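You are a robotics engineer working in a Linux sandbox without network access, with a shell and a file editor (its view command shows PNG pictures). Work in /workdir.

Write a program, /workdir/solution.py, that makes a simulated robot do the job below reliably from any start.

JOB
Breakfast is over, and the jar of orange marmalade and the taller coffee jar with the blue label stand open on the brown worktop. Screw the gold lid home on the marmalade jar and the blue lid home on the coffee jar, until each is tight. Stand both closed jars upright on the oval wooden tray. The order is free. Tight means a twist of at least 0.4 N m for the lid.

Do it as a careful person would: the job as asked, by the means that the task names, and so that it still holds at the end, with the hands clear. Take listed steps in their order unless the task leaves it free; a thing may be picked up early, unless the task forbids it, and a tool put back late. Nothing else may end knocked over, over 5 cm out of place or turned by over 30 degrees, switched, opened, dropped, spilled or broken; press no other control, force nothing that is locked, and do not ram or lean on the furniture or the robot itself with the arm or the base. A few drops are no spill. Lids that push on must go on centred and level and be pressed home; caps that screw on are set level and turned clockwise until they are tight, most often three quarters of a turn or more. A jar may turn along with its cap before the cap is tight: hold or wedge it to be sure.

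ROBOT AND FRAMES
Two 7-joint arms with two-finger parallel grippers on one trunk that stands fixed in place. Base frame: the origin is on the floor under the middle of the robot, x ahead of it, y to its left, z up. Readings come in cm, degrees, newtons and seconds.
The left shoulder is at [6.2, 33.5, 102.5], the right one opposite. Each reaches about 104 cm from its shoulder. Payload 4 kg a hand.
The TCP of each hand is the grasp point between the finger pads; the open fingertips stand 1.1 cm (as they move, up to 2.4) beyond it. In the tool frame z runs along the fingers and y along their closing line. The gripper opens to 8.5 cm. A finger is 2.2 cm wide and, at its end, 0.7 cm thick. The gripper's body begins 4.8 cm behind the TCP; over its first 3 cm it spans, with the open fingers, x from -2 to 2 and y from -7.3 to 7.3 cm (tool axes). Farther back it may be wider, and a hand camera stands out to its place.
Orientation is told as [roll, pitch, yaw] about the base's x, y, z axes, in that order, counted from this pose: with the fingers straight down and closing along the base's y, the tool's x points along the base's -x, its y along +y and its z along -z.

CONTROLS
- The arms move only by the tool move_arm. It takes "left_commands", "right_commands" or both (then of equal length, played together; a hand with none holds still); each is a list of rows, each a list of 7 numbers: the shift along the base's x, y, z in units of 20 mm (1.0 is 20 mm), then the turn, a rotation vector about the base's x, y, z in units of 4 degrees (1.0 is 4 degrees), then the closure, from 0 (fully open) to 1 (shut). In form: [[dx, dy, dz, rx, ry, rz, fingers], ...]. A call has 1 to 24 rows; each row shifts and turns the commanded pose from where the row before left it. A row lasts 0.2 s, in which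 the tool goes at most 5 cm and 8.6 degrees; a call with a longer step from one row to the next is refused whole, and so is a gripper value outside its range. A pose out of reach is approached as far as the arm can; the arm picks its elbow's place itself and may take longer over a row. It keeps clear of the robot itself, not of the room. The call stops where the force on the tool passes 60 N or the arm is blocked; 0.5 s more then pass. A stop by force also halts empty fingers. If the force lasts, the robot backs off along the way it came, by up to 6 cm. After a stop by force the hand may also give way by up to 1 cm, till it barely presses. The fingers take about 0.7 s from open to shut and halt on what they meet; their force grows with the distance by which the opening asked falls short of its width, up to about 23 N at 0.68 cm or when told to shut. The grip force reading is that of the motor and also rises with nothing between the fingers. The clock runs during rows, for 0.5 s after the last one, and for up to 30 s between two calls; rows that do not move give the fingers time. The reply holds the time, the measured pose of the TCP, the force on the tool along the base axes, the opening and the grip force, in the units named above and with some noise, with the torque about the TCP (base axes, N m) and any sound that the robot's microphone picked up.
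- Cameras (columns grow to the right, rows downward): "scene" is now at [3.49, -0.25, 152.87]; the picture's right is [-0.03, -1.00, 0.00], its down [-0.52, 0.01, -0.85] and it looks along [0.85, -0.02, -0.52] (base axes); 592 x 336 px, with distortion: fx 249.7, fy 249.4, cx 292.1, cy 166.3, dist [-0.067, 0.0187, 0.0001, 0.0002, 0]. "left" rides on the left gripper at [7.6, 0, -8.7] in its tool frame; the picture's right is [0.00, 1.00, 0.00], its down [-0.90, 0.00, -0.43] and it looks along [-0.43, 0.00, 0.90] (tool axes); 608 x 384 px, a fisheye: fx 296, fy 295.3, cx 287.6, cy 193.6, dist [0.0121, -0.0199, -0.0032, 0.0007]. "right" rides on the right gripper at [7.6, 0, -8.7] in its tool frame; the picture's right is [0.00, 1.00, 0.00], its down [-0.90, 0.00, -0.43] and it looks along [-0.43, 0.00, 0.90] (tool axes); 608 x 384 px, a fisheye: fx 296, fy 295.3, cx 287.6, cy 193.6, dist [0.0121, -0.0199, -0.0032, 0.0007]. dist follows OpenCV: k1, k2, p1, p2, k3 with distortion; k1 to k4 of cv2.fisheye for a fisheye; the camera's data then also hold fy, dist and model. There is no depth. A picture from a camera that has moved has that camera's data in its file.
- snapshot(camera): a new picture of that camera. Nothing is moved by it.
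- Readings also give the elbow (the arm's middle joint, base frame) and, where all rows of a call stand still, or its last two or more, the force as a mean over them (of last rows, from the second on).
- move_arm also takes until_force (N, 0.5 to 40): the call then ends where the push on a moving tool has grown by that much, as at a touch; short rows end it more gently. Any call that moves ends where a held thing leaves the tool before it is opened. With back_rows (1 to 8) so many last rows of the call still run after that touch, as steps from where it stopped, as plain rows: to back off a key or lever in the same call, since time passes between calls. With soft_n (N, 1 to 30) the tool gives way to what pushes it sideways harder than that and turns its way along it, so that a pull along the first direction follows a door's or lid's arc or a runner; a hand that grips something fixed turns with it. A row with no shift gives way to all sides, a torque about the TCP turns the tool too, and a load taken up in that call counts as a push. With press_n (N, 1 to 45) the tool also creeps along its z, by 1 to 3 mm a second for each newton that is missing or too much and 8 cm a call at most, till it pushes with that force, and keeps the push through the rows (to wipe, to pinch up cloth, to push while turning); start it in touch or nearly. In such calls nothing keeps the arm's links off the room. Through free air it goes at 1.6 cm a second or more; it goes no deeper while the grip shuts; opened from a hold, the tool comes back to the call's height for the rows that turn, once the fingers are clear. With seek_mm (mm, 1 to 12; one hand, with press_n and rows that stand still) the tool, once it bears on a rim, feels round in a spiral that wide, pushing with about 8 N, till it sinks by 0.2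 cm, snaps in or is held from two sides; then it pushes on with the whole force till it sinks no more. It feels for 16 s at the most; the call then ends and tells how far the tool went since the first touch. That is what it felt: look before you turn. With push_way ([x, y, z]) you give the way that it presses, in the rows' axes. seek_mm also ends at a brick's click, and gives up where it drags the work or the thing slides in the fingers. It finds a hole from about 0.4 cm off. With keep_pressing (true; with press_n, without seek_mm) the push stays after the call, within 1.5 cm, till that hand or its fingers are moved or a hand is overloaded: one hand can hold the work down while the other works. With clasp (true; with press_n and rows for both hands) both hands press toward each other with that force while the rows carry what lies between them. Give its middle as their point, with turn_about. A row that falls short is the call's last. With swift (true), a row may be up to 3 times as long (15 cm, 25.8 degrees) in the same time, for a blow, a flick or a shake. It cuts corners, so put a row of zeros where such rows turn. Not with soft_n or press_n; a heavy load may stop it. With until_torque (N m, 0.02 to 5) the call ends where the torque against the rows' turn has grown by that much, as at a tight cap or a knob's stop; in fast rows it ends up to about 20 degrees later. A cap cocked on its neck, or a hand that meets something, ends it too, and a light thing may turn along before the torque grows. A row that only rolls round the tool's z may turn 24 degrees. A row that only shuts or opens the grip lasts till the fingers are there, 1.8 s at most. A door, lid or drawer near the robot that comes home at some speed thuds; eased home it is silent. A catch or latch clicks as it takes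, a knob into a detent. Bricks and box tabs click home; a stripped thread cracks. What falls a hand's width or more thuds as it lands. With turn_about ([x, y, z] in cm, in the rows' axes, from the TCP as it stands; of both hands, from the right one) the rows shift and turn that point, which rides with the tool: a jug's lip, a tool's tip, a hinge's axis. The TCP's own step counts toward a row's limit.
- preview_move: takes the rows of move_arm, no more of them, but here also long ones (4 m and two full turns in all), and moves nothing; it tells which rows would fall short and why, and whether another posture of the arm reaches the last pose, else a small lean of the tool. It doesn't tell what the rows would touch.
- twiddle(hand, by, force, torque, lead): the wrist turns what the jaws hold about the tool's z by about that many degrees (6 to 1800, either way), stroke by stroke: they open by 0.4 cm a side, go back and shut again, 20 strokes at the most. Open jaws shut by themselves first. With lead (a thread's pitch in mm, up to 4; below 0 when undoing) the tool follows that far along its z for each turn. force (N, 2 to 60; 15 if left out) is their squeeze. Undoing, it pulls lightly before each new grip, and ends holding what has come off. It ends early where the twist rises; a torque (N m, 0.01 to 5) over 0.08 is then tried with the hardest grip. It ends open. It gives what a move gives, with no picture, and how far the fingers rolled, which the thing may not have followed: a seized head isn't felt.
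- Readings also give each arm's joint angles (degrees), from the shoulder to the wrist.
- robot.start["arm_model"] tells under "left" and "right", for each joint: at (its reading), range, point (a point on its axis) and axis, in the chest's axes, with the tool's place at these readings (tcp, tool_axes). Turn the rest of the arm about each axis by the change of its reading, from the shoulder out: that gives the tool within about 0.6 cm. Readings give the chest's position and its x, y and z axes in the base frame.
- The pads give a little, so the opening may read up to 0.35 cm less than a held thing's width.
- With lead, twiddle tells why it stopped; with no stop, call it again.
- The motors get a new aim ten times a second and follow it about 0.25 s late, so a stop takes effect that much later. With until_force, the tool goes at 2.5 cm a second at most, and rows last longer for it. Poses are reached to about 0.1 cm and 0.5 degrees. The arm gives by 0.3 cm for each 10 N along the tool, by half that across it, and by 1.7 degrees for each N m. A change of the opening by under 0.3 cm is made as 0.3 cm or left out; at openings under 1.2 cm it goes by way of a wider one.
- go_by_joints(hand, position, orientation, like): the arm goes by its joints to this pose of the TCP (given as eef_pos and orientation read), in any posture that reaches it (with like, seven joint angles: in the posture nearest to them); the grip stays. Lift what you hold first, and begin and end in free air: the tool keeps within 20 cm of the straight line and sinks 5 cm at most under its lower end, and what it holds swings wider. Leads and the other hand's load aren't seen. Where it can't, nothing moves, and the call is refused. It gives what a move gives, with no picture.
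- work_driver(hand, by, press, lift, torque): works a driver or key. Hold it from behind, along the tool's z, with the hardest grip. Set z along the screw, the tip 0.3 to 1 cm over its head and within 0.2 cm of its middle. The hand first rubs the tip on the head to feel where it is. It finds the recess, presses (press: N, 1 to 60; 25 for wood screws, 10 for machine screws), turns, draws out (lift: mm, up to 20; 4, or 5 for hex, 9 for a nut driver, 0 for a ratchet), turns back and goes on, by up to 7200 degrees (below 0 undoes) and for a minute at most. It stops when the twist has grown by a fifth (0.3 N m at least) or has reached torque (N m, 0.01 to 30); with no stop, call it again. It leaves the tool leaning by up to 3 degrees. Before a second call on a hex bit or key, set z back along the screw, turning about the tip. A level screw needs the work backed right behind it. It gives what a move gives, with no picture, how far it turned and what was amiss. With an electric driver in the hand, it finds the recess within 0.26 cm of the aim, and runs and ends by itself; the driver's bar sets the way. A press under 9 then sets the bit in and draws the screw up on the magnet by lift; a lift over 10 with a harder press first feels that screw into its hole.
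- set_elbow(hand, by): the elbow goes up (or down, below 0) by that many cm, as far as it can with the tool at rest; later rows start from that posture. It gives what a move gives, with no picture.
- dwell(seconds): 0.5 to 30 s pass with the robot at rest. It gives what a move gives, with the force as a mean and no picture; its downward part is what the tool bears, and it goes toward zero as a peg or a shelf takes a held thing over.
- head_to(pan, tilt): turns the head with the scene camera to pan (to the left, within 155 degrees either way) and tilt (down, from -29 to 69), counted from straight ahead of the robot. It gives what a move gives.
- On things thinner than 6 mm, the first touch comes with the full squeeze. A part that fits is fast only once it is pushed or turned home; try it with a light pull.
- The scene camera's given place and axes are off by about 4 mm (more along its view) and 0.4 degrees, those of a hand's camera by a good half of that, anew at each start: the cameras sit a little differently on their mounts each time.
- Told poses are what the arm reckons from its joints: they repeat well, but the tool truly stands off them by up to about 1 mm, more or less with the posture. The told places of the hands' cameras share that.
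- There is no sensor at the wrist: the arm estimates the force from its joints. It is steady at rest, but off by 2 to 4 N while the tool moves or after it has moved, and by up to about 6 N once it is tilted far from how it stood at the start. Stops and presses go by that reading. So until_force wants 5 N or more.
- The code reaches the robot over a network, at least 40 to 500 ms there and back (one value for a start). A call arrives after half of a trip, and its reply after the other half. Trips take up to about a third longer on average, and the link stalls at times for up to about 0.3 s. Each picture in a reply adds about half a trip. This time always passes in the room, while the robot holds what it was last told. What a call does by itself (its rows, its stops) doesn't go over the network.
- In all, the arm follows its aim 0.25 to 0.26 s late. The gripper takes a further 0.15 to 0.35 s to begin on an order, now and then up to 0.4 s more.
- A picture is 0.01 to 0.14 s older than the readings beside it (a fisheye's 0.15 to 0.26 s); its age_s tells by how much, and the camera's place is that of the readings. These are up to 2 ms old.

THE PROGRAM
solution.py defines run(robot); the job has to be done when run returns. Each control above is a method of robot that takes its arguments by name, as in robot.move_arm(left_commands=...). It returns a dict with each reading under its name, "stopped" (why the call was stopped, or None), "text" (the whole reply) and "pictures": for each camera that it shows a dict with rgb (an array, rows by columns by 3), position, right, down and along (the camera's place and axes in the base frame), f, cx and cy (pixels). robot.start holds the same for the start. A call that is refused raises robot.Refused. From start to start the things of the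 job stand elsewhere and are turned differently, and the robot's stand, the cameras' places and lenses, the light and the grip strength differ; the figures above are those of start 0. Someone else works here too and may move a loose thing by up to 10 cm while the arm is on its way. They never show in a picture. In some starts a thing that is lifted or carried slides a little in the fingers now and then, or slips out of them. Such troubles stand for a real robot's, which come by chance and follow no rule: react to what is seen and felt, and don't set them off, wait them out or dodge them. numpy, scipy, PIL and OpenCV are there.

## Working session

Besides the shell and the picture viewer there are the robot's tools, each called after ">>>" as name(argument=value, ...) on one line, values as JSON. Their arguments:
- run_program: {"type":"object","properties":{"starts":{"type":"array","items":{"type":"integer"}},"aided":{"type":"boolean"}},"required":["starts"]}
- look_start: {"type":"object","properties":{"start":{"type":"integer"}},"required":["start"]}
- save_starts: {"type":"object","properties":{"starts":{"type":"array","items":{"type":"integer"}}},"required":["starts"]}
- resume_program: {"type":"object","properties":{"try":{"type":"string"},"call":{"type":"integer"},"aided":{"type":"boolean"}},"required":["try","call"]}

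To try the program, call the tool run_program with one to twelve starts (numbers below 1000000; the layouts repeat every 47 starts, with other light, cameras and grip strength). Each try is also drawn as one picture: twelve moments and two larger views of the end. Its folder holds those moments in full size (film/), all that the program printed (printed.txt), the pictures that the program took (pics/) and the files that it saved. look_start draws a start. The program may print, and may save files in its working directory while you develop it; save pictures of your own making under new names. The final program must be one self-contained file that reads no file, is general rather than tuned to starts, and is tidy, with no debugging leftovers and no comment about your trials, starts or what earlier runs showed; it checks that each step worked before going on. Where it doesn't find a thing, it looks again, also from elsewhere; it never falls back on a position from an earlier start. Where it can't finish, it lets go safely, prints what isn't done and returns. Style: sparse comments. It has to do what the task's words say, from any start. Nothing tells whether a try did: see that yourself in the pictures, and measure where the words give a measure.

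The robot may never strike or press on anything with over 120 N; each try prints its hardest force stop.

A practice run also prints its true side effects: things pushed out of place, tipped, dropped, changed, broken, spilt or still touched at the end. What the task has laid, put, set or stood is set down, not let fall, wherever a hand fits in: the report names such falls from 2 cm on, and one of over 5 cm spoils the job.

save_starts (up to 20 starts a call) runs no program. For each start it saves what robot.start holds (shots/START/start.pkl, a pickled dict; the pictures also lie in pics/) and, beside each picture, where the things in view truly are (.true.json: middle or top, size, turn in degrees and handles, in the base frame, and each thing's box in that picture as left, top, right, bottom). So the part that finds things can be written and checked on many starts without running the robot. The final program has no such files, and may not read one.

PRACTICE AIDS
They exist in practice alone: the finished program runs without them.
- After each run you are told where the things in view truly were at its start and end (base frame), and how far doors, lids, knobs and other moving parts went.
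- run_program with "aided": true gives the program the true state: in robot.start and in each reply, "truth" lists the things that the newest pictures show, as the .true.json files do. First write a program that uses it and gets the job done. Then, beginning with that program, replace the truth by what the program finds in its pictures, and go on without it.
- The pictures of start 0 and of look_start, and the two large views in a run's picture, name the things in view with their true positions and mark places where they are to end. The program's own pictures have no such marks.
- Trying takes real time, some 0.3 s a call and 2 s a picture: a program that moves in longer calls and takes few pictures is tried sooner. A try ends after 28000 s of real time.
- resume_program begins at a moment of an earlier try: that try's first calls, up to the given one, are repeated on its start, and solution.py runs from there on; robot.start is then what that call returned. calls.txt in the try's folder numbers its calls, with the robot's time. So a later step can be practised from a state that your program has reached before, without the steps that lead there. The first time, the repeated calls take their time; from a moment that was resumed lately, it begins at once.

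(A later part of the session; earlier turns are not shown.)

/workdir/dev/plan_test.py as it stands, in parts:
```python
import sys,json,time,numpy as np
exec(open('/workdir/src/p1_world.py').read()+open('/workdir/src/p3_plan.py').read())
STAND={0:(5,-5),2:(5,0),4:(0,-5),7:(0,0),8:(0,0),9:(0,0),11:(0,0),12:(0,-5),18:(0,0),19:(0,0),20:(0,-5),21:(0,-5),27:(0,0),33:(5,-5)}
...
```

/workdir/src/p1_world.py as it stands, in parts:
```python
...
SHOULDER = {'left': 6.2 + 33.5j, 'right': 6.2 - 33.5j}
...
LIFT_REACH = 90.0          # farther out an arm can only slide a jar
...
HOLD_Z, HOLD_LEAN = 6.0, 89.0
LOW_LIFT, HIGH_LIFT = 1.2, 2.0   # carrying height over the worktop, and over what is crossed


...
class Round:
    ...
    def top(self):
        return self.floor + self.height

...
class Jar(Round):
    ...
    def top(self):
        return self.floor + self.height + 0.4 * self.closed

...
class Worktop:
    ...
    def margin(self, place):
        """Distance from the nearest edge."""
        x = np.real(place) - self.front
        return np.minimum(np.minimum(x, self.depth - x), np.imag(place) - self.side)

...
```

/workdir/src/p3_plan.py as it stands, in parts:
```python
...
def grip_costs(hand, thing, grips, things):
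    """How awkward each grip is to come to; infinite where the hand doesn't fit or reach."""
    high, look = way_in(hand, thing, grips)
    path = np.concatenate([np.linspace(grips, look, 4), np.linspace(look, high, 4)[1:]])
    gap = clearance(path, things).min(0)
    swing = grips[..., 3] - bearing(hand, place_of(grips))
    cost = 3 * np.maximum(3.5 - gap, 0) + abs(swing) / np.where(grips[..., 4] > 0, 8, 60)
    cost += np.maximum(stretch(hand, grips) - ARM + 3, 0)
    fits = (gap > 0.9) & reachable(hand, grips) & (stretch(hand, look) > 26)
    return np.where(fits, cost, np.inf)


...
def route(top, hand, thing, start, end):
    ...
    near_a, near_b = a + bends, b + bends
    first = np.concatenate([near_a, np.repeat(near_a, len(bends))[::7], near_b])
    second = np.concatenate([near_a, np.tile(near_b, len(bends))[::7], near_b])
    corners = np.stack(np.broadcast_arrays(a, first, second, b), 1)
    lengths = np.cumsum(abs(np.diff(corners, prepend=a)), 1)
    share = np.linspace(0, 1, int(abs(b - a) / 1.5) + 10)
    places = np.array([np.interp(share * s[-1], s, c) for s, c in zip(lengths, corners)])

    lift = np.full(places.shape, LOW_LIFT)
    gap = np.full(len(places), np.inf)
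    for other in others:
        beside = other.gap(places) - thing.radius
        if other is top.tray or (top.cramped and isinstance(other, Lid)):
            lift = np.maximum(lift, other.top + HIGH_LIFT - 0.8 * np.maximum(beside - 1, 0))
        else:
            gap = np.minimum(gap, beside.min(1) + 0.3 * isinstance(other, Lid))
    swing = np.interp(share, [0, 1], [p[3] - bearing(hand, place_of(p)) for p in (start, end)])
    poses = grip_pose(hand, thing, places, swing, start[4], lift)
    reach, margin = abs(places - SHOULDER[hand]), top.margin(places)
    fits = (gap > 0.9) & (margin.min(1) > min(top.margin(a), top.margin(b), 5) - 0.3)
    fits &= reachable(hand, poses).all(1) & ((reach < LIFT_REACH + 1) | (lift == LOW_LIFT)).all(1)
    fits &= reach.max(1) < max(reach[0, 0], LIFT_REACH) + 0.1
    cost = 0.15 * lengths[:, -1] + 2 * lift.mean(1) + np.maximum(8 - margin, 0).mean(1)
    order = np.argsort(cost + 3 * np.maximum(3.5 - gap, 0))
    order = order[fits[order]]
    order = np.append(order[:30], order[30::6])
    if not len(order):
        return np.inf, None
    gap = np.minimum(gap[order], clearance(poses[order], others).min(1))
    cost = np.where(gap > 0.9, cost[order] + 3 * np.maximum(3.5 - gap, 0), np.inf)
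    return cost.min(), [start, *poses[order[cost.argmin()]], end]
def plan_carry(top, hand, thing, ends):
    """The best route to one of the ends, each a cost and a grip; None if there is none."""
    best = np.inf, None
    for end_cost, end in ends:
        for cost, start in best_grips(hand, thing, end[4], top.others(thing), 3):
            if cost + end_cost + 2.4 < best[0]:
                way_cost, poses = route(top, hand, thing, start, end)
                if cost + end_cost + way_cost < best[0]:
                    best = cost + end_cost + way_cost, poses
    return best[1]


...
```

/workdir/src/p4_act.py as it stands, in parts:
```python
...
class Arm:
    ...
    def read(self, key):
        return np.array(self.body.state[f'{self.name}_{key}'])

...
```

```bash
cd /workdir; python - <<'E'
p='src/p1_world.py'; s=open(p).read()
s=s.replace("LOW_LIFT, HIGH_LIFT = 1.2, 2.0   # carrying height over the worktop, and over what is crossed\n",
"CARRY_LIFT = 2.6           # leaves a jar room to slide in the fingers without dragging\nSLIDE_LIFT = 1.2           # takes most of the weight where the arm can't lift\n")
open(p,'w').write(s)
p='src/p3_plan.py'; s=open(p).read()
s=s.replace('''    lift = np.full(places.shape, LOW_LIFT)
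''','''    reach, margin = abs(places - SHOULDER[hand]), top.margin(places)
    lift = level = np.interp(reach, [LIFT_REACH, LIFT_REACH + 2], [CARRY_LIFT, SLIDE_LIFT])
''')
s=s.replace("other.top + HIGH_LIFT - 0.8 * np.maximum(beside - 1, 0))","other.top + CARRY_LIFT - np.maximum(beside - 1, 0))")
s=s.replace('''    reach, margin = abs(places - SHOULDER[hand]), top.margin(places)
    fits = (gap''','''    fits = (gap''')
s=s.replace("(lift == LOW_LIFT)","(lift == level)")
s=s.replace("2 * lift.mean(1)","2 * (lift - level).mean(1)")
s=s.replace("if cost + end_cost + 2.4 < best[0]:","if cost + end_cost < best[0]:")
open(p,'w').write(s)
E
grep -n "LIFT" src/*.py; export OMP_NUM_THREADS=1 OPENBLAS_NUM_THREADS=1
(time python dev/plan_test.py 0| awk '{print $1,$2,$3,gsub(/;/,";")+1}' | tr '\n' ';'; python dev/plan_test.py 3) > /tmp/pt1.txt 2>&1 &
(time python dev/plan_test.py 4; python dev/plan_test.py 13) > /tmp/pt2.txt 2>&1 ; wait; cut -c1-900 /tmp/pt1.txt /tmp/pt2.txt
```

```text
src/p1_world.py:23:LIFT_REACH = 90.0          # farther out an arm can only slide a jar
src/p1_world.py:27:CARRY_LIFT = 2.6           # leaves a jar room to slide in the fingers without dragging
src/p1_world.py:28:SLIDE_LIFT = 1.2           # takes most of the weight where the arm can't lift
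src/p3_plan.py:137:    lift = level = np.interp(reach, [LIFT_REACH, LIFT_REACH + 2], [CARRY_LIFT, SLIDE_LIFT])
src/p3_plan.py:142:            lift = np.maximum(lift, other.top + CARRY_LIFT - np.maximum(beside - 1, 0))
src/p3_plan.py:148:    fits &= reachable(hand, poses).all(1) & ((reach < LIFT_REACH + 1) | (lift == level)).all(1)
src/p3_plan.py:149:    fits &= reach.max(1) < max(reach[0, 0], LIFT_REACH) + 0.1
src/p3_plan.py:177:    free = (gap > 0.8) & (abs(places - SHOULDER[hand]) < LIFT_REACH)
0 True 7.4s 8;1 True 0.8s 4;2 True 5.0s 8;3 True 2.8s 5;4 True 3.0s 6;5 True 3.2s 6;6 True 2.0s 5;7 True 0.8s 4;8 True 1.3s 5;9 True 1.2s 5;10 True 1.0s 4;11 True 0.9s 4;12 True 3.0s 6;13 True 1.1s 4;14 True 1.0s 4;15 True 0.9s 4;16 True 2.2s 5;17 True 3.2s 6;18 True 2.3s 5;19 True 2.7s 5;20 True 3.7s 6;21 True 3.6s 7;22 True 7.0s 6;23 True 2.7s 5;24 True 5.3s 6;25 True 2.0s 6;26 True 4.8s 7;27 True 1.1s 5;28 True 3.0s 5;29 True 1.1s 5;30 True 2.6s 5;31 True 3.4s 6;32 True 1.4s 5;33 True 3.2s 8;34 True 1.9s 7;35 True 1.1s 4;36 True 0.8s 4;
real	1m34.724s
user	1m30.307s
sys	0m3.192s

real	1m34.222s
user	1m30.071s
sys	0m3.507s
18 True 4.1s front 58 side -32 r coff (76.9,-21.0|18)>(87.8,-4.3|12); l marm (89.5,-18.5|-16)>(79.8,-14.3|-33); MOVED marmalade jar 84.3-13.3j; r marm (84.3,-13.3|23)>(81.8,-14.3|14); l marm (81.7,-14.4|-24)>(79.8,-14.3|-33); CLOSE marm (80.0,-14.3|-33)>(72.4,-26.7|-10); l marm (72.3,-26.8|-18)>(85.2,13.8|-14); CLOSE coff (87.8,-4.5|-17)>(63.8,-4.3|-33); l coff (63.9,-4.3|-33)>(73.2,13.8|-16)
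26 True 4.8s front 63 side -32 r gold (72.8,-5.5|23)>(70.8,-6.5|23) l12; MOVED marmalade jar 85.5-6.0j; r blue (72.0,-19.1|12)>(72.8,-24.5|8); CLOSE marm (85.5,-6.0|-26)>(68.4,-17.9|-32); l marm (68.4,-17.8|-40)>(92.4,12.4|-14); r blue (72.6,-24.4|8)>(68.8,-6.5|23); r coff (99.0,-22.3|7)>(78.8,-16.5|13); CLOSE coff (78.9,-16.4|-2)>(69.8,-25.5|-43); l coff (69.8,-25.6|-43)>(80.4,15.4|-14)
29 True 6.2s front 59 side -32 MOVED blue lid 76.6-16.5j; r marm (95.1,-14.1|-4)>(84.6,-4.8|12); r gold (66.9,-6.1|39)>(64.6,-2.8|43); CLOSE marm (84.6,-4.9|-26)>(66.2,-23.7|-44); l marm (66.2,-23.8|-44)>(85.0,12.5|-15); r blue (76.6,-16.5|14)>(66.6,-6.8|24) l12; r coff (85.8,-28.5|4)>(76.6,-18.8|12); CLOSE coff (76.6,-18.8|-21)>(68.1,-23.3|-35); l coff (68.0,-23.4|-43)>(73.0,12.5|-17)
33 True 3.1s front 63 side -38 MOVED blue lid 77.8-24.0j; r blue (77.8,-24.0|8)>(72.9,-20.2|11) l24; r coff (90.2,-23.1|7)>(86.9,-12.2|7); r coff (86.4,-12.1|7)>(74.9,-30.2|3); CLOSE coff (75.0,-30.1|-19)>(68.9,-30.2|-37); l coff (68.9,-30.1|-45)>(92.2,8.4|-16); r marm (101.0,-12.6|12)>(72.9,-24.2|8); CLOSE marm (72.9,-24.2|-25)>(72.9,-24.2|-25); l marm (72.9,-24.2|-41)>(80.2,3.9|-22)
```

```bash
cd /workdir && ls && ls dev src runs | head -100 && cat dev/build.sh && wc -l src/*
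```

```text
dev
pics
runs
shots
solution.py
src
start0
dev:
aim.pkl
base.py
build.sh
build_aided.sh
cam.py
cen.pkl
col.pkl
col.py
col2.py
data.py
e1.py
e2.py
e3.py
e4.py
e5.py
e6.py
e7.py
e8.py
e9.py
ev.py
exp_far.py
exp_show.py
exp_slip.py
feat.pkl
hooks.py
ik_emul.py
lidslip.py
log.py
log2.py
m.png
m0.png
m1.png
mont.py
mont2.py
moved.py
p2_v1.py
p4_aided.py
plan_test.py
prof.py
prof2.py
pt1.py
scan.py
summ.py
t_capture.py
truth_eyes.py
v1.py
v10.py
v11.py
v12.py
v13.py
v14.py
v15.py
v16.py
v2.py
v3.py
v3b.py
v4.py
v5.py
v6.py
v7.py
v8.py
v9.py
vis.py

runs:
003_start3
004_start1
005_start1
006_start1
007_start1
008_start1
009_start1
010_start1
011_start31
012_start31
013_start1
014_start1
015_start1
016_start1
017_start31
018_start2
019_start1
019_start2
019_start3
019_start8
020_start3
021_start3
022_start3
023_start3
024_start10
024_start13
024_start14
024_start2
024_start5
024_start6
025_start0
025_start11
025_start12
025_start15
cd /workdir; cat src/p1_world.py src/p2_see.py src/p3_plan.py src/p4_act.py $@ > solution.py; python -c "import ast;ast.parse(open('solution.py').read())"
  173 src/p1_world.py
  276 src/p2_see.py
  294 src/p3_plan.py
  387 src/p4_act.py
 1130 total
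```

```bash
cd /workdir && cat src/p1_world.py src/p2_see.py
```

```text
"""Screw the lids on the marmalade and coffee jars and stand both on the tray.

The left hand takes a jar from the side, brings it within the right hand's
reach and holds it there; the right hand screws the lid on from above.

Lengths are in cm and angles in degrees. A place on the worktop is a complex
number x + iy. A pose is [x, y, z, heading, lean]: the fingers lean from
straight down towards the heading, with the hand camera on that side.
"""
import contextlib
import itertools

import cv2
import numpy as np
from scipy.spatial.transform import Rotation

TOP = 84.8                 # height of the worktop
SAFE = 107.5               # TCP height at which a hand passes over the jars
SHOULDER = {'left': 6.2 + 33.5j, 'right': 6.2 - 33.5j}
SHOULDER_Z = 102.5
ARM = 72.8                 # shoulder to wrist, elbow slightly bent
HAND = 30.95               # wrist to TCP
LIFT_REACH = 90.0          # farther out an arm can only slide a jar
CAMERA_OUT = 7.5           # hand camera's distance from the tool axis
CAMERA_UP = 8.7            # and behind the TCP
HOLD_Z, HOLD_LEAN = 6.0, 89.0
CARRY_LIFT = 2.6           # leaves a jar room to slide in the fingers without dragging
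SLIDE_LIFT = 1.2           # takes most of the weight where the arm can't lift


class Trouble(Exception):
    """A step did not go as planned."""


def unit(degrees):
    return np.exp(1j * np.radians(degrees))


def place_of(pose):
    return pose[..., 0] + 1j * pose[..., 1]


def pose_at(place, z, heading, lean):
    parts = np.broadcast_arrays(np.real(place), np.imag(place), z, heading, lean)
    return np.stack(parts, -1).astype(float)


def bearing(hand, place):
    return np.degrees(np.angle(place - SHOULDER[hand]))


def grid(xs, ys):
    return np.add.outer(xs, 1j * np.asarray(ys))


def tool_axes(pose):
    turn = Rotation.from_euler('ZY', [pose[3], -pose[4]], degrees=True)
    return turn.as_matrix() * [1, -1, -1]


def backed(pose, distance):
    """The pose drawn back along the fingers."""
    lean = np.radians(pose[..., 4])
    place = place_of(pose) - distance * np.sin(lean) * unit(pose[..., 3])
    return pose_at(place, pose[..., 2] + distance * np.cos(lean), pose[..., 3], pose[..., 4])


class Round:
    """An upright cylinder on the worktop."""

    def __init__(self, name, radius, height, at=None):
        self.name, self.radius, self.height, self.at = name, radius, height, at
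        self.floor = 0.0

    @property
    def top(self):
        return self.floor + self.height

    def gap(self, place):
        return abs(place - self.at) - self.radius


class Lid(Round):
    leans = (0.0, 12.0, 24.0, 36.0)
    look_back, stand_off = 6.0, 2.0

    def __init__(self, name, radius, height, grip, travel):
        super().__init__(name, radius, height)
        self.width, self.grip, self.ring = 2 * radius, grip, height
        self.travel = travel       # how far it sinks from the jar's rim until tight

    def grip_z(self, lean):
        lean = np.radians(lean)
        return self.grip - 1.9 * (1 - np.cos(lean)) + 1.1 * np.sin(lean)


class Jar(Round):
    look_back, stand_off = 11.0, 6.0

    def __init__(self, name, radius, height, ring, width, grip, lean, lid):
        super().__init__(name, radius, height)
        self.ring = ring           # height of the circle that shows best from above
        self.width, self.grip, self.leans, self.lid = width, grip, (lean,), lid
        self.closed = self.tight = False

    @property
    def top(self):
        return self.floor + self.height + 0.4 * self.closed

    def grip_z(self, lean):
        return self.grip


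class Tray:
    name = 'tray'
    half, corner = 16.8 + 12.2j, 10.7
    top, inside = 1.7, 0.6

    def __init__(self):
        self.at, self.way = None, 0.0

    def shift(self, place, way):
        """How far its rim would move if it lay at that place and that way."""
        return abs(place - self.at) + (self.half.real - self.half.imag) * abs(unit(way - self.way).imag)

    def floor_at(self, place):
        return self.inside * (self.gap(place) < 0)

    def gap(self, place):
        local = (place - self.at) / unit(self.way)
        u = abs(local.real) - self.half.real + self.corner
        v = abs(local.imag) - self.half.imag + self.corner
        outer = np.hypot(np.maximum(u, 0), np.maximum(v, 0))
        return outer + np.minimum(np.maximum(u, v), 0) - self.corner


class Worktop:
    """What stands where."""
    depth = 41.5

    def __init__(self):
        gold = Lid('gold lid', 3.05, 1.4, 2.25, 1.05)
        blue = Lid('blue lid', 3.27, 2.6, 2.6, 2.2)
        self.jars = [Jar('marmalade jar', 3.6, 10.3, 9.0, 7.12, 5.7, 72.0, gold),
                     Jar('coffee jar', 4.0, 16.3, 13.5, 7.45, 6.4, 77.0, blue)]
        self.tray = Tray()
        self.salt = Round('salt shaker', 2.1, 8.8)
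        self.front = self.side = None
        self.cramped = False       # things may be carried over the lids

    @property
    def open_jars(self):
        return [jar for jar in self.jars if not jar.closed]

    @property
    def things(self):
        return [self.tray, *self.jars, *(jar.lid for jar in self.open_jars)]

    def others(self, thing):
        return [other for other in (*self.things, self.salt) if other is not thing and other.at is not None]

    def margin(self, place):
        """Distance from the nearest edge."""
        x = np.real(place) - self.front
        return np.minimum(np.minimum(x, self.depth - x), np.imag(place) - self.side)

    def free(self, thing, place):
        """Whether the thing could stand there, on the worktop or on the tray."""
        gaps = [other.gap(place) for other in self.others(thing)]
        return min(max(gaps[0], -gaps[0] - 2), *gaps[1:]) > thing.radius + 0.2

    def served(self, jar):
        return jar.closed and self.tray.gap(jar.at) < -jar.radius - 1.0


# ---------------------------------------------------------------- seeing

CAMERAS = ('scene', 'left', 'right')
FAMILIAR = 0.07            # head start of the place where a thing is expected
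# Range of hue and least saturation in the plane of log(red / green) and log(green / blue).
TINTS = {'brown': (-20, 36, 0.03), 'wood': (42, 100, 0.07), 'gold': (58, 150, 0.08),
         'orange': (27, 64, 0.26), 'blue': (185, 290, 0.06)}


class View:
    """A picture, as maps of oriented edges and of tints, with its camera."""

    def __init__(self, picture):
        self.camera = picture
        self.at, self.z = place_of(np.array(picture['position'])), picture['position'][2]
        self.rgb = cv2.GaussianBlur(picture['rgb'].astype(np.float32), (0, 0), 0.85)
        light = np.log(self.rgb + 15)
        light += 1.8 * (light - light.mean(-1, keepdims=True))      # colour counts more than shade
        slope = (cv2.Sobel(light, -1, 1, 0) + 1j * cv2.Sobel(light, -1, 0, 1)) / 8
        power = (abs(slope) ** 2).sum(-1)
        edges = 2 * (slope ** 2).sum(-1) / (power + cv2.GaussianBlur(power, (0, 0), 2) + 0.003)
        self.edges = np.dstack([edges.real, edges.imag]).astype(np.float32)
        red, green, blue = np.moveaxis(np.log(self.rgb + 150), -1, 0)
        self.chroma = red - green + 1j * (green - blue)
        self.open = np.ones(power.shape, np.float32)
        if picture['model'] == 'fisheye':
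            rows, columns = np.indices(power.shape)
            u, v = abs(columns - picture['cx']) / picture['f'], (rows - picture['cy']) / picture['fy']
            fingers = v > np.interp(u, [0.3, 0.32, 0.43, 0.57], [0.57, 0.13, 0.13, 0.33])
            self.open[fingers | (np.hypot(u, v) > 1.05)] = 0

    def project(self, place, z):
        """The pixels of points, as column + i row."""
        camera, k, offset = self.camera, self.camera['dist'], place - self.at
        x, y, depth = (offset.real * a + offset.imag * b + (z - self.z) * c
                       for a, b, c in (camera['right'], camera['down'], camera['along']))
        side = np.hypot(x, y) + 1e-9
        angle = np.minimum(np.arctan2(side, depth), 1.3)
        if camera['model'] == 'fisheye':
            size = angle * np.polyval([*k[::-1], 1], angle ** 2)
        else:
            size = np.tan(angle) * np.polyval([k[4], k[1], k[0], 1], np.tan(angle) ** 2)
        return camera['cx'] + 1j * camera['cy'] + (camera['f'] * x + 1j * camera['fy'] * y) * size / side

    def edge(self, place, z, way, rise=0.0):
        """1 where an edge runs through a point the given way, -1 where one crosses it, 0 where there is none."""
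        pixels = self.project(place, z)
        along = self.project(place + 0.05 * way, z + 0.05 * rise) - pixels
        return -(sample(self.edges, pixels).view(np.complex64)[..., 0] * np.exp(-2j * np.angle(along))).real

    def tint(self, name):
        low, high, least = TINTS[name]
        turned = self.chroma / unit((low + high) / 2)
        inside = (high - low) / 2 - abs(np.degrees(np.angle(turned)))
        return (np.clip(0.5 + inside / 8, 0, 1) * np.clip(2 * abs(turned) / least - 1.5, 0, 1)).astype(np.float32)

    def range(self, solids):
        """How far each pixel sees before it meets the fingers or one of the solids."""
        far = 500 * self.open
        for solid in solids:
            rings = self.project(solid.at + solid.radius * unit(np.arange(0, 360, 20)), TOP + np.c_[0, solid.top].T).ravel()
            hull = cv2.convexHull(np.c_[rings.real, rings.imag].round().astype(np.int32))
            cover = cv2.fillConvexPoly(np.full_like(far, 500), hull, float(solid.gap(self.at)))
            far = np.minimum(far, cover)
        return far


def sample(layer, pixels):
    return cv2.remap(layer, pixels.real.astype(np.float32), pixels.imag.astype(np.float32), cv2.INTER_LINEAR)


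def arc(radius, height, span=180, count=16):
    """Edge marks round a circle: place, height and the edge's direction in both."""
    way = unit(span * (2 * np.arange(count) + 1 - count) / count)
    return [(radius * w, height, 1j * w, 0) for w in way]


def sides(*profile):
    return [(radius * unit(side), height, 0, 1) for radius, height in profile for side in (-80, 80)]


def band(radius, *heights):
    return [mark for height in heights for mark in arc(radius, height, 65, 5)]


class Look:
    """What a thing shows to a camera on its x side: edges, and spots with and without a tint."""

    def __init__(self, enough, edges, tint, weight, within, without=()):
        self.enough, self.edges, self.tint = enough, np.array(edges).T, tint
        self.spots = np.array([mark[:2] for mark in (*within, *without)]).T
        self.signs = weight * np.array([1 / len(within) for _ in within] + [-1 / len(without) for _ in without])


def lid_look(radius, height, tint):
    edges = arc(radius - 0.1, height - 0.1, count=24) + arc(radius, 0.1, 60, 6)
    face = arc(0.8 * radius, height, count=10) + arc(0.35 * radius, height, count=3)
    return Look(0.72, edges, tint, 1.0, face, arc(radius + 1.2, 0, 90, 6) + arc(-radius - 1.2, height, 90, 6))


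def tray_look():
    out = unit(np.arange(5, 360, 10))
    middle = Tray.half - Tray.corner * (1 + 1j)
    rim = middle.real * np.sign(out.real) + 1j * middle.imag * np.sign(out.imag) + Tray.corner * out
    rim, out = np.append(rim, grid([-4, 0, 4], [-Tray.half.imag, Tray.half.imag])), np.append(out, [-1j, 1j] * 3)
    return Look(0.8, [(p, 1.6, 1j * w, 0) for p, w in zip(rim, out)], 'wood', 1.0,
                [(p, 1) for p in np.append(rim - 2 * out, rim[::3] / 2)], [(p, 1) for p in rim + 2 * out])


def corner_look():
    steps = np.arange(1.5, 40, 2)
    line, inward = np.append(steps, 1j * steps), np.repeat([1j, 1], len(steps))
    return Look(0.7, [(p, 0, 1j * w, 0) for p, w in zip(line, inward)], 'brown', 1.0,
                [(p, 0) for p in np.append(line + inward, line + 3 * inward)],
                [(p, 0) for p in np.append(line - inward, line - 3 * inward)])


MARMALADE = sides(*((3.6, h) for h in np.arange(0.7, 7.5, 0.9))) + arc(3.55, 0.4, 70, 11) + arc(3.6, 6.15, 50, 7)
COFFEE = (sides((4, 0.8), (4.05, 1.8), (4.05, 2.8), (4, 3.8), (3.85, 5), (3.7, 7.2), (3.8, 8.3), (3.9, 9.4),
                (3.9, 10.4), (3.8, 11.5)) + arc(3.95, 0.7, 70, 11) + arc(3.75, 8.3, 60, 6))
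LOOKS = {
    'worktop corner': corner_look(),
    'tray': tray_look(),
    'gold lid': lid_look(3.05, 1.4, 'gold'),
    'blue lid': lid_look(3.27, 2.6, 'blue'),
    'marmalade jar': Look(0.36, MARMALADE + arc(2.65, 10.25, count=11) + arc(-2.6, 8, 80, 8),
                          'orange', 0.2, band(3.5, 0.9) + band(3.3, 6.8, 7.7)),
    'closed marmalade jar': Look(0.4, MARMALADE + arc(2.8, 10.5) + arc(3.0, 9.3, 60, 7),
                                 'gold', 0.2, arc(1.8, 10.6, count=6), band(3.5, 0.9, 7)),
    'coffee jar': Look(0.3, COFFEE + arc(2.95, 16.2, count=10) + arc(-2.6, 13.2, 80, 3) + sides((3, 14.5), (3, 15.6)),
                       'blue', 0.1, band(3.8, 2.5, 4.5, 7), band(3.8, 9.5, 11.5)),
    'closed coffee jar': Look(0.5, COFFEE + arc(3.1, 16.45) + arc(3.25, 13.85, 60, 6) + sides((3.25, 14.4), (3.25, 15.7)),
                              'blue', 0.3, arc(1.8, 16.5, count=6) + band(3.25, 15.2)),
    'salt shaker': Look(0.6, sides((1.8, 1), (1.8, 2), (1.7, 3), (1.6, 4)) + arc(1.7, 0.4, 70, 5) + arc(1.4, 4.7, 50, 2),
                        'brown', 0.5, sides((3.2, 1), (3.2, 4)) + arc(3.2, 0, 60, 2), band(1.2, 1.5, 3.5)),
}


def match(views, look, solids, places, ways=None, floor=0.0):
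    """How well the views show a look at each of the places, leaving out what the solids hide."""
    total = seen = 0.0
    for view in views:
        turn = (np.exp(1j * np.angle(view.at - places)) if ways is None else unit(ways))[..., None]
        far, base = view.range(solids), TOP + np.reshape(floor, (-1, 1))

        place, z = places[:, None] + turn * look.edges[0], base + look.edges[1].real
        visible = sample(far, view.project(place, z)) > abs(place - view.at)
        total += (view.edge(place, z, turn * look.edges[2], look.edges[3].real) * visible).mean(1)
        seen += visible.mean(1)

        place = places[:, None] + turn * look.spots[0]
        pixels = view.project(place, base + look.spots[1].real)
        total += (sample(view.tint(look.tint), pixels) * (sample(far, pixels) > abs(place - view.at))) @ look.signs
    return total / (seen + 0.5)


def square(half, step):
    steps = np.arange(-half, half + step / 2, step)
    return grid(steps, steps).ravel()


def summit(score, places, step):
    """The highest score near the places, which lie a step apart, and where it is."""
    peaks = places[spread(places, -score(places), 5, 2.5 * step)]
    for half in (step, step / 3):
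        around = peaks[:, None] + square(half, half / 4)
        scores = score(around.ravel()).reshape(around.shape)
        peaks = around[np.arange(len(peaks)), scores.argmax(1)]
    return scores.max(), peaks[scores.max(1).argmax()]


class Eyes:
    def __init__(self, body, top):
        self.body, self.top = body, top
        self.alarms = []

    def take(self, *cameras):
        return [View(self.body.call('snapshot', camera=name)['pictures'][name]) for name in cameras]

    def find_edges(self, views):
        look = LOOKS['worktop corner']
        score, corner = summit(lambda places: match(views, look, [], places, 0), 58 - 33j + square(20, 1), 1)
        if score > look.enough:
            self.top.front, self.top.side = corner.real, corner.imag
        return score > look.enough

    def find_tray(self, views, places, slack):
        tray, look, ways = self.top.tray, LOOKS['tray'], np.arange(0, 180, 15)
        jars = [jar for jar in self.top.jars if jar.at is not None]
        for step in (0.6, 0.2, 0.1):
            places, ways = (both.ravel() for both in np.meshgrid(places, ways))
            off = np.full(len(places), np.inf) if tray.at is None else tray.shift(places, ways)
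            scores = match(views, look, jars, places, ways) + 2 * FAMILIAR * (off < 1.5)
            best = scores.argmax()
            place, way = places[best], ways[best]
            places, ways = place + square(3 * step, step), way + 5 * step * np.arange(-4, 5)
        if scores[best] > look.enough and off[best] > slack:
            tray.at, tray.way = place, way
        return scores[best] > look.enough

    def evidence(self, views, thing, others, places):
        """Positive at the places where the views show the thing well enough and it has room to stand."""
        tray, solids = self.top.tray, [other for other in others if isinstance(other, Round)]
        look = LOOKS[f'closed {thing.name}' if isinstance(thing, Jar) and thing.closed else thing.name]
        room = np.min([abs(tray.gap(places) + 0.3), *(solid.gap(places) for solid in solids)], 0)
        score = match(views, look, solids, places, floor=tray.floor_at(places))
        needed = look.enough * min(1, 1.3 - 0.06 * len(views))      # many views may each be fainter
        return score * (room > thing.radius - 1.5) - needed

    def find(self, views, thing, others, places, slack):
        """Look for a thing at the places; its known place gives way only to one more than slack off."""
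        def score(at):
            familiar = thing.at is not None and abs(at - thing.at) < 1.5
            return self.evidence(views, thing, others, at) + FAMILIAR * familiar

        best, place = summit(score, places, 0.7)
        if best > 0 and (thing.at is None or abs(place - thing.at) > slack):
            thing.at, thing.floor = place, self.top.tray.floor_at(place)
        return best > 0

    def survey(self, views):
        """Find everything on the worktop; tells whether that worked."""
        top = self.top
        if top.front is None and not self.find_edges(views):
            return False
        corner = top.front + 1j * top.side
        if not self.find_tray(views, corner + grid(np.arange(8, 36, 2), np.arange(10, 76, 2)).ravel(), 1.5):
            return False
        places = corner + grid(np.arange(1, top.depth, 0.7), np.arange(1, 72, 0.7)).ravel()
        lids, found = [jar.lid for jar in top.open_jars], []
        for thing in 2 * (lids + top.jars):
            found = [other for other in found if other is not thing]
            if self.find(views, thing, found, places, 1.3):
                found.append(thing)
        beyond = places + 52j
        self.find(views, top.salt, found, beyond[(top.tray.gap(beyond) > 2) & (beyond.imag < 70)], 1.3)
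        return len(found) == len(lids + top.jars)

    def watch(self, held=None):
        """Look through all cameras for a thing that has left its place; returns the views by camera."""
        views = self.take(*CAMERAS)
        for thing in self.top.things:
            was = dict(vars(thing))
            if thing is self.top.tray:
                self.find_tray(views, thing.at + square(12, 2), 2.5)
            elif thing is not held:
                self.find(views, thing, self.top.others(thing), thing.at + square(11.2, 0.7), 2.5)
            if vars(thing) != was and all(abs(thing.at - place) > 2 for place in self.alarms):
                self.alarms.append(thing.at)
                raise Trouble(f'the {thing.name} has moved')
            vars(thing).update(was)
        return dict(zip(CAMERAS, views))

    def aim(self, views, thing):
        """A thing's place from a hand's views on the way to it; the last one must show it by itself."""
        others = self.top.others(thing)
        best, place = summit(lambda at: self.evidence(views, thing, others, at), thing.at + square(2.4, 0.4), 0.4)
        if min(best, self.evidence(views[-1:], thing, others, place + square(0.4, 0.1)).max()) < -FAMILIAR:
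            raise Trouble(f'the {thing.name} is not to be seen where it was')
        return place

    def centre(self, thing):
        """The middle of the circles that a lid or a jar's neck shows to the right camera above it."""
        view, = self.take('right')
        radii, way = np.meshgrid(np.arange(2.1, 3.4, 0.05), unit(np.arange(0, 360, 5)), indexing='ij')

        def score(places):
            edges = view.edge(places[:, None] + (radii * way).ravel(), TOP + thing.floor + thing.ring, 1j * way.ravel())
            return (np.maximum(edges.reshape(-1, *way.shape).mean(2), 0) ** 4).sum(1)

        best, place = summit(score, thing.at + square(1.8, 0.15), 0.15)
        if best < 1.5:
            raise Trouble(f'the {thing.name} is not to be seen from above')
        return place
```

```bash
cd /workdir && cat src/p3_plan.py
```

```text
# ---------------------------------------------------------------- planning

def hand_outline():
    """Points on the open hand and the wrist, in the tool frame."""
    sections = [(1.1, 5.1, 1.3), (1.3, 5.8, -1.5), (1.5, 6.5, -3), (2, 7.4, -5), (2, 7.4, -7.8),
                (2, 4.5, -4.8), (2, 1.5, -4.8)]
    points = [(a * x, b * y, z) for x, y, z in sections for a in (-1, 1) for b in (-1, 1)]
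    for z in (-8.3, -11, -14, -18, -22, -26, -31):
        points += [(p.real, p.imag, z) for p in 5.3 * unit(np.arange(0, 360, 30))]
    points += [(9.8, y, z) for y in (-2.5, 0, 2.5) for z in (-8.3, -12)]
    points += [(8.5, y, -16) for y in (-4.5, 0, 4.5)]
    return np.array(points, np.float32)


OUTLINE = hand_outline()


def clearance(poses, things):
    """Least gap between the hand and the things; a gap overhead counts double."""
    x, y, z = OUTLINE.T
    lean = np.radians(poses[..., 4:])
    ahead = x * np.cos(lean) + z * np.sin(lean)
    height = poses[..., 2:3] - TOP + x * np.sin(lean) - z * np.cos(lean)
    place = place_of(poses)[..., None] + (ahead + 1j * y) * unit(poses[..., 3:4])
    return np.min([np.maximum(t.gap(place), 2 * (height - t.top)).min(-1) for t in things], 0)


def stretch(hand, poses):
    """Distance from the shoulder to the wrist."""
    wrist = backed(poses, HAND)
    return np.hypot(abs(place_of(wrist) - SHOULDER[hand]), wrist[..., 2] - SHOULDER_Z)


def reachable(hand, poses):
    distance = stretch(hand, poses)
    return (distance > 26) & (distance < np.where(poses[..., 4] > 60, ARM - 2, ARM))


def within_reach(hand, pose, arm=ARM):
    """The pose, drawn in towards the shoulder as far as the arm needs."""
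    wrist = backed(pose, HAND)
    out = place_of(wrist) - SHOULDER[hand]
    most = np.sqrt(arm ** 2 - (wrist[..., 2] - SHOULDER_Z) ** 2)
    place = place_of(pose) - out * np.maximum(1 - most / abs(out), 0)
    return pose_at(place, pose[..., 2], pose[..., 3], pose[..., 4])


def overhead(hand, pose):
    high = pose_at(place_of(pose), np.maximum(pose[..., 2], SAFE), pose[..., 3], pose[..., 4])
    return within_reach(hand, high, ARM - 0.5)


def way_in(hand, thing, grip):
    """The poses on the way to a grip: overhead, then where the camera looks at the thing."""
    look = within_reach(hand, backed(grip, thing.look_back))
    return overhead(hand, look), look


def grip_pose(hand, thing, place, swing, lean, floor=0.0):
    return pose_at(place, TOP + floor + thing.grip_z(lean), bearing(hand, place) + swing, lean)


def hold_pose(pose):
    """The level grip in which the left hand steadies a jar, its camera out of the way."""
    return pose_at(place_of(pose), TOP + HOLD_Z, pose[..., 3], HOLD_LEAN)


def hold_space(pose):
    """The room that the left arm takes in that grip."""
    parts = [(4.5, 7.6, 8.5), (11, 6, 17), (17, 7.5, 17), (24, 8.5, 17), (31, 9, 20), (38, 9, 60)]
    return [Round('left arm', radius, height, place_of(pose) - back * unit(pose[3]))
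            for back, radius, height in parts]


def grip_costs(hand, thing, grips, things):
    """How awkward each grip is to come to; infinite where the hand doesn't fit or reach."""
    high, look = way_in(hand, thing, grips)
    path = np.concatenate([np.linspace(grips, look, 4), np.linspace(look, high, 4)[1:]])
    gap = clearance(path, things).min(0)
    swing = grips[..., 3] - bearing(hand, place_of(grips))
    cost = 3 * np.maximum(3.5 - gap, 0) + abs(swing) / np.where(grips[..., 4] > 0, 8, 60)
    cost += np.maximum(stretch(hand, grips) - ARM + 3, 0)
    fits = (gap > 0.9) & reachable(hand, grips) & (stretch(hand, look) > 26)
    return np.where(fits, cost, np.inf)


def swings(hand, lean):
    """Headings to try, from the bearing; leaning to the left would put the right elbow into the door frame."""
    if lean == 0:
        return np.arange(-150, 151, 15)
    return np.arange(-32, 33 if hand == 'left' else 9, 8)


def best_grips(hand, thing, lean, things, count=1):
    grips = grip_pose(hand, thing, thing.at, swings(hand, lean), lean, thing.floor)
    costs = grip_costs(hand, thing, grips, things)
    return [(costs[i], grips[i]) for i in np.argsort(costs)[:count] if costs[i] < np.inf]


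@contextlib.contextmanager
def supposing(thing, **state):
    was = dict(vars(thing))
    vars(thing).update(state)
    try:
        yield
    finally:
        vars(thing).update(was)


def spread(places, costs, count, apart):
    """Indices of the cheapest places that lie some way apart."""
    chosen = []
    for i in np.argsort(costs):
        if costs[i] == np.inf or len(chosen) == count:
            break
        if all(abs(places[i] - places[k]) >= apart for k in chosen):
            chosen.append(i)
    return chosen


def route(top, hand, thing, start, end):
    """Cost and poses of the best low way on which to carry a thing from one grip to another."""
    a, b, others = place_of(start), place_of(end), top.others(thing)
    steps = np.arange(-14, 15, 3.5)
    bends = grid(steps, steps).ravel()
    near_a, near_b = a + bends, b + bends
    first = np.concatenate([near_a, np.repeat(near_a, len(bends))[::7], near_b])
    second = np.concatenate([near_a, np.tile(near_b, len(bends))[::7], near_b])
    corners = np.stack(np.broadcast_arrays(a, first, second, b), 1)
    lengths = np.cumsum(abs(np.diff(corners, prepend=a)), 1)
    share = np.linspace(0, 1, int(abs(b - a) / 1.5) + 10)
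    places = np.array([np.interp(share * s[-1], s, c) for s, c in zip(lengths, corners)])

    reach, margin = abs(places - SHOULDER[hand]), top.margin(places)
    lift = level = np.interp(reach, [LIFT_REACH, LIFT_REACH + 2], [CARRY_LIFT, SLIDE_LIFT])
    gap = np.full(len(places), np.inf)
    for other in others:
        beside = other.gap(places) - thing.radius
        if other is top.tray or (top.cramped and isinstance(other, Lid)):
            lift = np.maximum(lift, other.top + CARRY_LIFT - np.maximum(beside - 1, 0))
        else:
            gap = np.minimum(gap, beside.min(1) + 0.3 * isinstance(other, Lid))
    swing = np.interp(share, [0, 1], [p[3] - bearing(hand, place_of(p)) for p in (start, end)])
    poses = grip_pose(hand, thing, places, swing, start[4], lift)
    fits = (gap > 0.9) & (margin.min(1) > min(top.margin(a), top.margin(b), 5) - 0.3)
    fits &= reachable(hand, poses).all(1) & ((reach < LIFT_REACH + 1) | (lift == level)).all(1)
    fits &= reach.max(1) < max(reach[0, 0], LIFT_REACH) + 0.1
    cost = 0.15 * lengths[:, -1] + 2 * (lift - level).mean(1) + np.maximum(8 - margin, 0).mean(1)
    order = np.argsort(cost + 3 * np.maximum(3.5 - gap, 0))
    order = order[fits[order]]
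    order = np.append(order[:30], order[30::6])
    if not len(order):
        return np.inf, None
    gap = np.minimum(gap[order], clearance(poses[order], others).min(1))
    cost = np.where(gap > 0.9, cost[order] + 3 * np.maximum(3.5 - gap, 0), np.inf)
    return cost.min(), [start, *poses[order[cost.argmin()]], end]


def plan_carry(top, hand, thing, ends):
    """The best route to one of the ends, each a cost and a grip; None if there is none."""
    best = np.inf, None
    for end_cost, end in ends:
        for cost, start in best_grips(hand, thing, end[4], top.others(thing), 3):
            if cost + end_cost < best[0]:
                way_cost, poses = route(top, hand, thing, start, end)
                if cost + end_cost + way_cost < best[0]:
                    best = cost + end_cost + way_cost, poses
    return best[1]


def free_grips(top, hand, thing, places, costs, lean, floor=0.0):
    """Grips with which the thing could be set down at the places, and their costs."""
    others = top.others(thing)
    gap = np.min([t.gap(places) for t in others if not (floor and t is top.tray)], 0) - thing.radius
    free = (gap > 0.8) & (abs(places - SHOULDER[hand]) < LIFT_REACH)
    free &= top.margin(places) > thing.radius + 1.4
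    costs = (costs + 1.5 * np.maximum(2.5 - gap, 0))[free]
    grips = grip_pose(hand, thing, places[free, None], swings(hand, lean), lean, floor)
    if not free.any():
        return np.zeros(0), grips.reshape(-1, 5)
    return (costs[:, None] + grip_costs(hand, thing, grips, others)).ravel(), grips.reshape(-1, 5)


def lid_grip(top, jar, hold):
    """Cost and grip to pick the lid from above while the left hand holds its jar."""
    held = Round(jar.name, jar.radius, jar.height, place_of(hold))
    things = [t for t in top.others(jar.lid) if t is not jar] + [held] + hold_space(hold)
    return (best_grips('right', jar.lid, 0.0, things) or [(np.inf, None)])[0]


def work_spots(top, jar):
    """Where the left hand can hold the jar for the right one to put the lid on."""
    if not best_grips('right', jar.lid, 0.0, [t for t in top.others(jar.lid) if t is not jar]):
        return []
    out = jar.radius + 1.5 + np.array([0, 1, 2, 3.5, 5, 7, 9, 12])
    places = np.append(grid(top.front + out, top.side + np.append(out, np.arange(20, 34, 2.5))), jar.at)
    over = pose_at(places, TOP + jar.height + jar.lid.grip + 0.9, 0, 0)
    turning = pose_at(places[:, None], TOP + jar.height + 1, np.arange(0, 360, 20), 0)
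    fits = reachable('right', over) & (clearance(turning, top.others(jar)).min(1) > 1)
    places, over = places[fits], over[fits]
    costs = np.maximum(9 - top.margin(places), 0) + np.maximum(stretch('right', over) - ARM + 2, 0)
    costs, grips = free_grips(top, 'left', jar, places, costs - 20 * (places == jar.at), jar.leans[0])
    costs[clearance(hold_pose(grips), top.others(jar)) < 0.9] = np.inf
    for i in np.flatnonzero(costs < np.inf):
        if jar.lid.gap(place_of(grips[i])) < jar.radius + 2.5:
            costs[i] = np.inf
    spots = []
    for i in np.argsort(costs)[:150]:
        if costs[i] == np.inf or len(spots) == 5:
            break
        if all(abs(place_of(grips[i] - grip)) > 1.9 for _, grip in spots):
            cost = costs[i] + lid_grip(top, jar, grips[i])[0]
            if cost < np.inf:
                spots.append((cost, grips[i]))
    return sorted(spots, key=lambda spot: spot[0])


def plan_closing(top, jar):
    """How many needs are met (a spot, a grip, ways to and from the spot), and the route if all are."""
    spots, grips = work_spots(top, jar), best_grips('left', jar, jar.leans[0], top.others(jar))
    if not (spots and grips):
        return bool(spots) + bool(grips), None
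    there = abs(place_of(spots[0][1]) - jar.at) < 0.01
    poses = [spots[0][1]] if there else plan_carry(top, 'left', jar, spots)
    if poses:
        with supposing(jar, at=place_of(poses[-1]), closed=True):
            if plan_serving(top, jar):
                return 3, poses
    return 2, None


def plan_room(top):
    """A thing to move first so that a jar can be closed: hand, thing and route."""
    before = {jar: plan_closing(top, jar)[0] for jar in top.open_jars}
    places = grid(top.front + np.arange(5.5, 36, 2), top.side + np.arange(5.5, 38, 2)).ravel()
    for jar in sorted(before, key=before.get, reverse=True):
        rest = [t for t in top.things if t not in (top.tray, jar, jar.lid)]
        own = [jar, jar.lid] if work_spots(top, jar) else [jar.lid, jar]
        for thing, hand in itertools.product(own + rest, ('left', 'right')):
            if isinstance(thing, Lid) and hand == 'left':
                continue
            leans = [l for l in thing.leans if best_grips(hand, thing, l, top.others(thing))]
            if not leans:
                continue
            if isinstance(thing, Lid):
                reach = abs(places - SHOULDER['right'])
                costs = np.maximum(reach - 68, 0) + 0.7 * np.maximum(top.side + 26 - places.imag, 0)
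                costs[reach > 70.5] = np.inf
            else:
                costs = 0.7 * np.maximum(abs(places - SHOULDER['left']) - 88, 0)
                costs += sum(np.maximum(10 - j.lid.gap(places), 0) for j in top.open_jars)
            costs += 0.1 * abs(places - thing.at) + np.maximum(7.5 - top.margin(places), 0)
            near = np.argsort(costs)[:120]
            costs, grips = free_grips(top, hand, thing, places[near], costs[near], leans[0])
            for i in spread(place_of(grips), costs, 6, 3.5):
                with supposing(thing, at=place_of(grips[i])):
                    better = plan_closing(top, jar)[0] > before[jar]
                poses = better and plan_carry(top, hand, thing, [(0, grips[i])])
                if poses:
                    return hand, thing, poses
    return None


def plan_serving(top, jar):
    """The route to the tray; the first jar goes to its far end."""
    tray = top.tray
    far = unit(tray.way) * np.sign((unit(tray.way) / unit(30)).real)
    first = not any(top.served(other) for other in top.jars)
    steps = np.arange(-12, 12.1, 1.5)
    places = (tray.at + grid(steps, steps)).ravel()
    places = places[tray.gap(places) < -jar.radius - 3]
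    costs = 0.6 * abs(places - tray.at - (6.5 if first else -6) * far)
    costs += np.maximum(tray.gap(places) + jar.radius + 5, 0)
    costs, grips = free_grips(top, 'left', jar, places, costs, jar.leans[0], tray.inside)
    return plan_carry(top, 'left', jar, [(costs[i], grips[i]) for i in spread(place_of(grips), costs, 5, 2.5)])


def plan_step(top):
    """What to do next: the hand, the thing, its route and whether a lid then goes on."""
    for top.cramped in (False, True):
        for jar in top.jars:
            poses = jar.closed and not top.served(jar) and plan_serving(top, jar)
            if poses:
                return 'left', jar, poses, False
        for jar in top.open_jars:
            poses = plan_closing(top, jar)[1]
            if poses:
                return 'left', jar, poses, True
        move = plan_room(top)
        if move:
            return *move, False
    raise Trouble('there is no room to go on')
```

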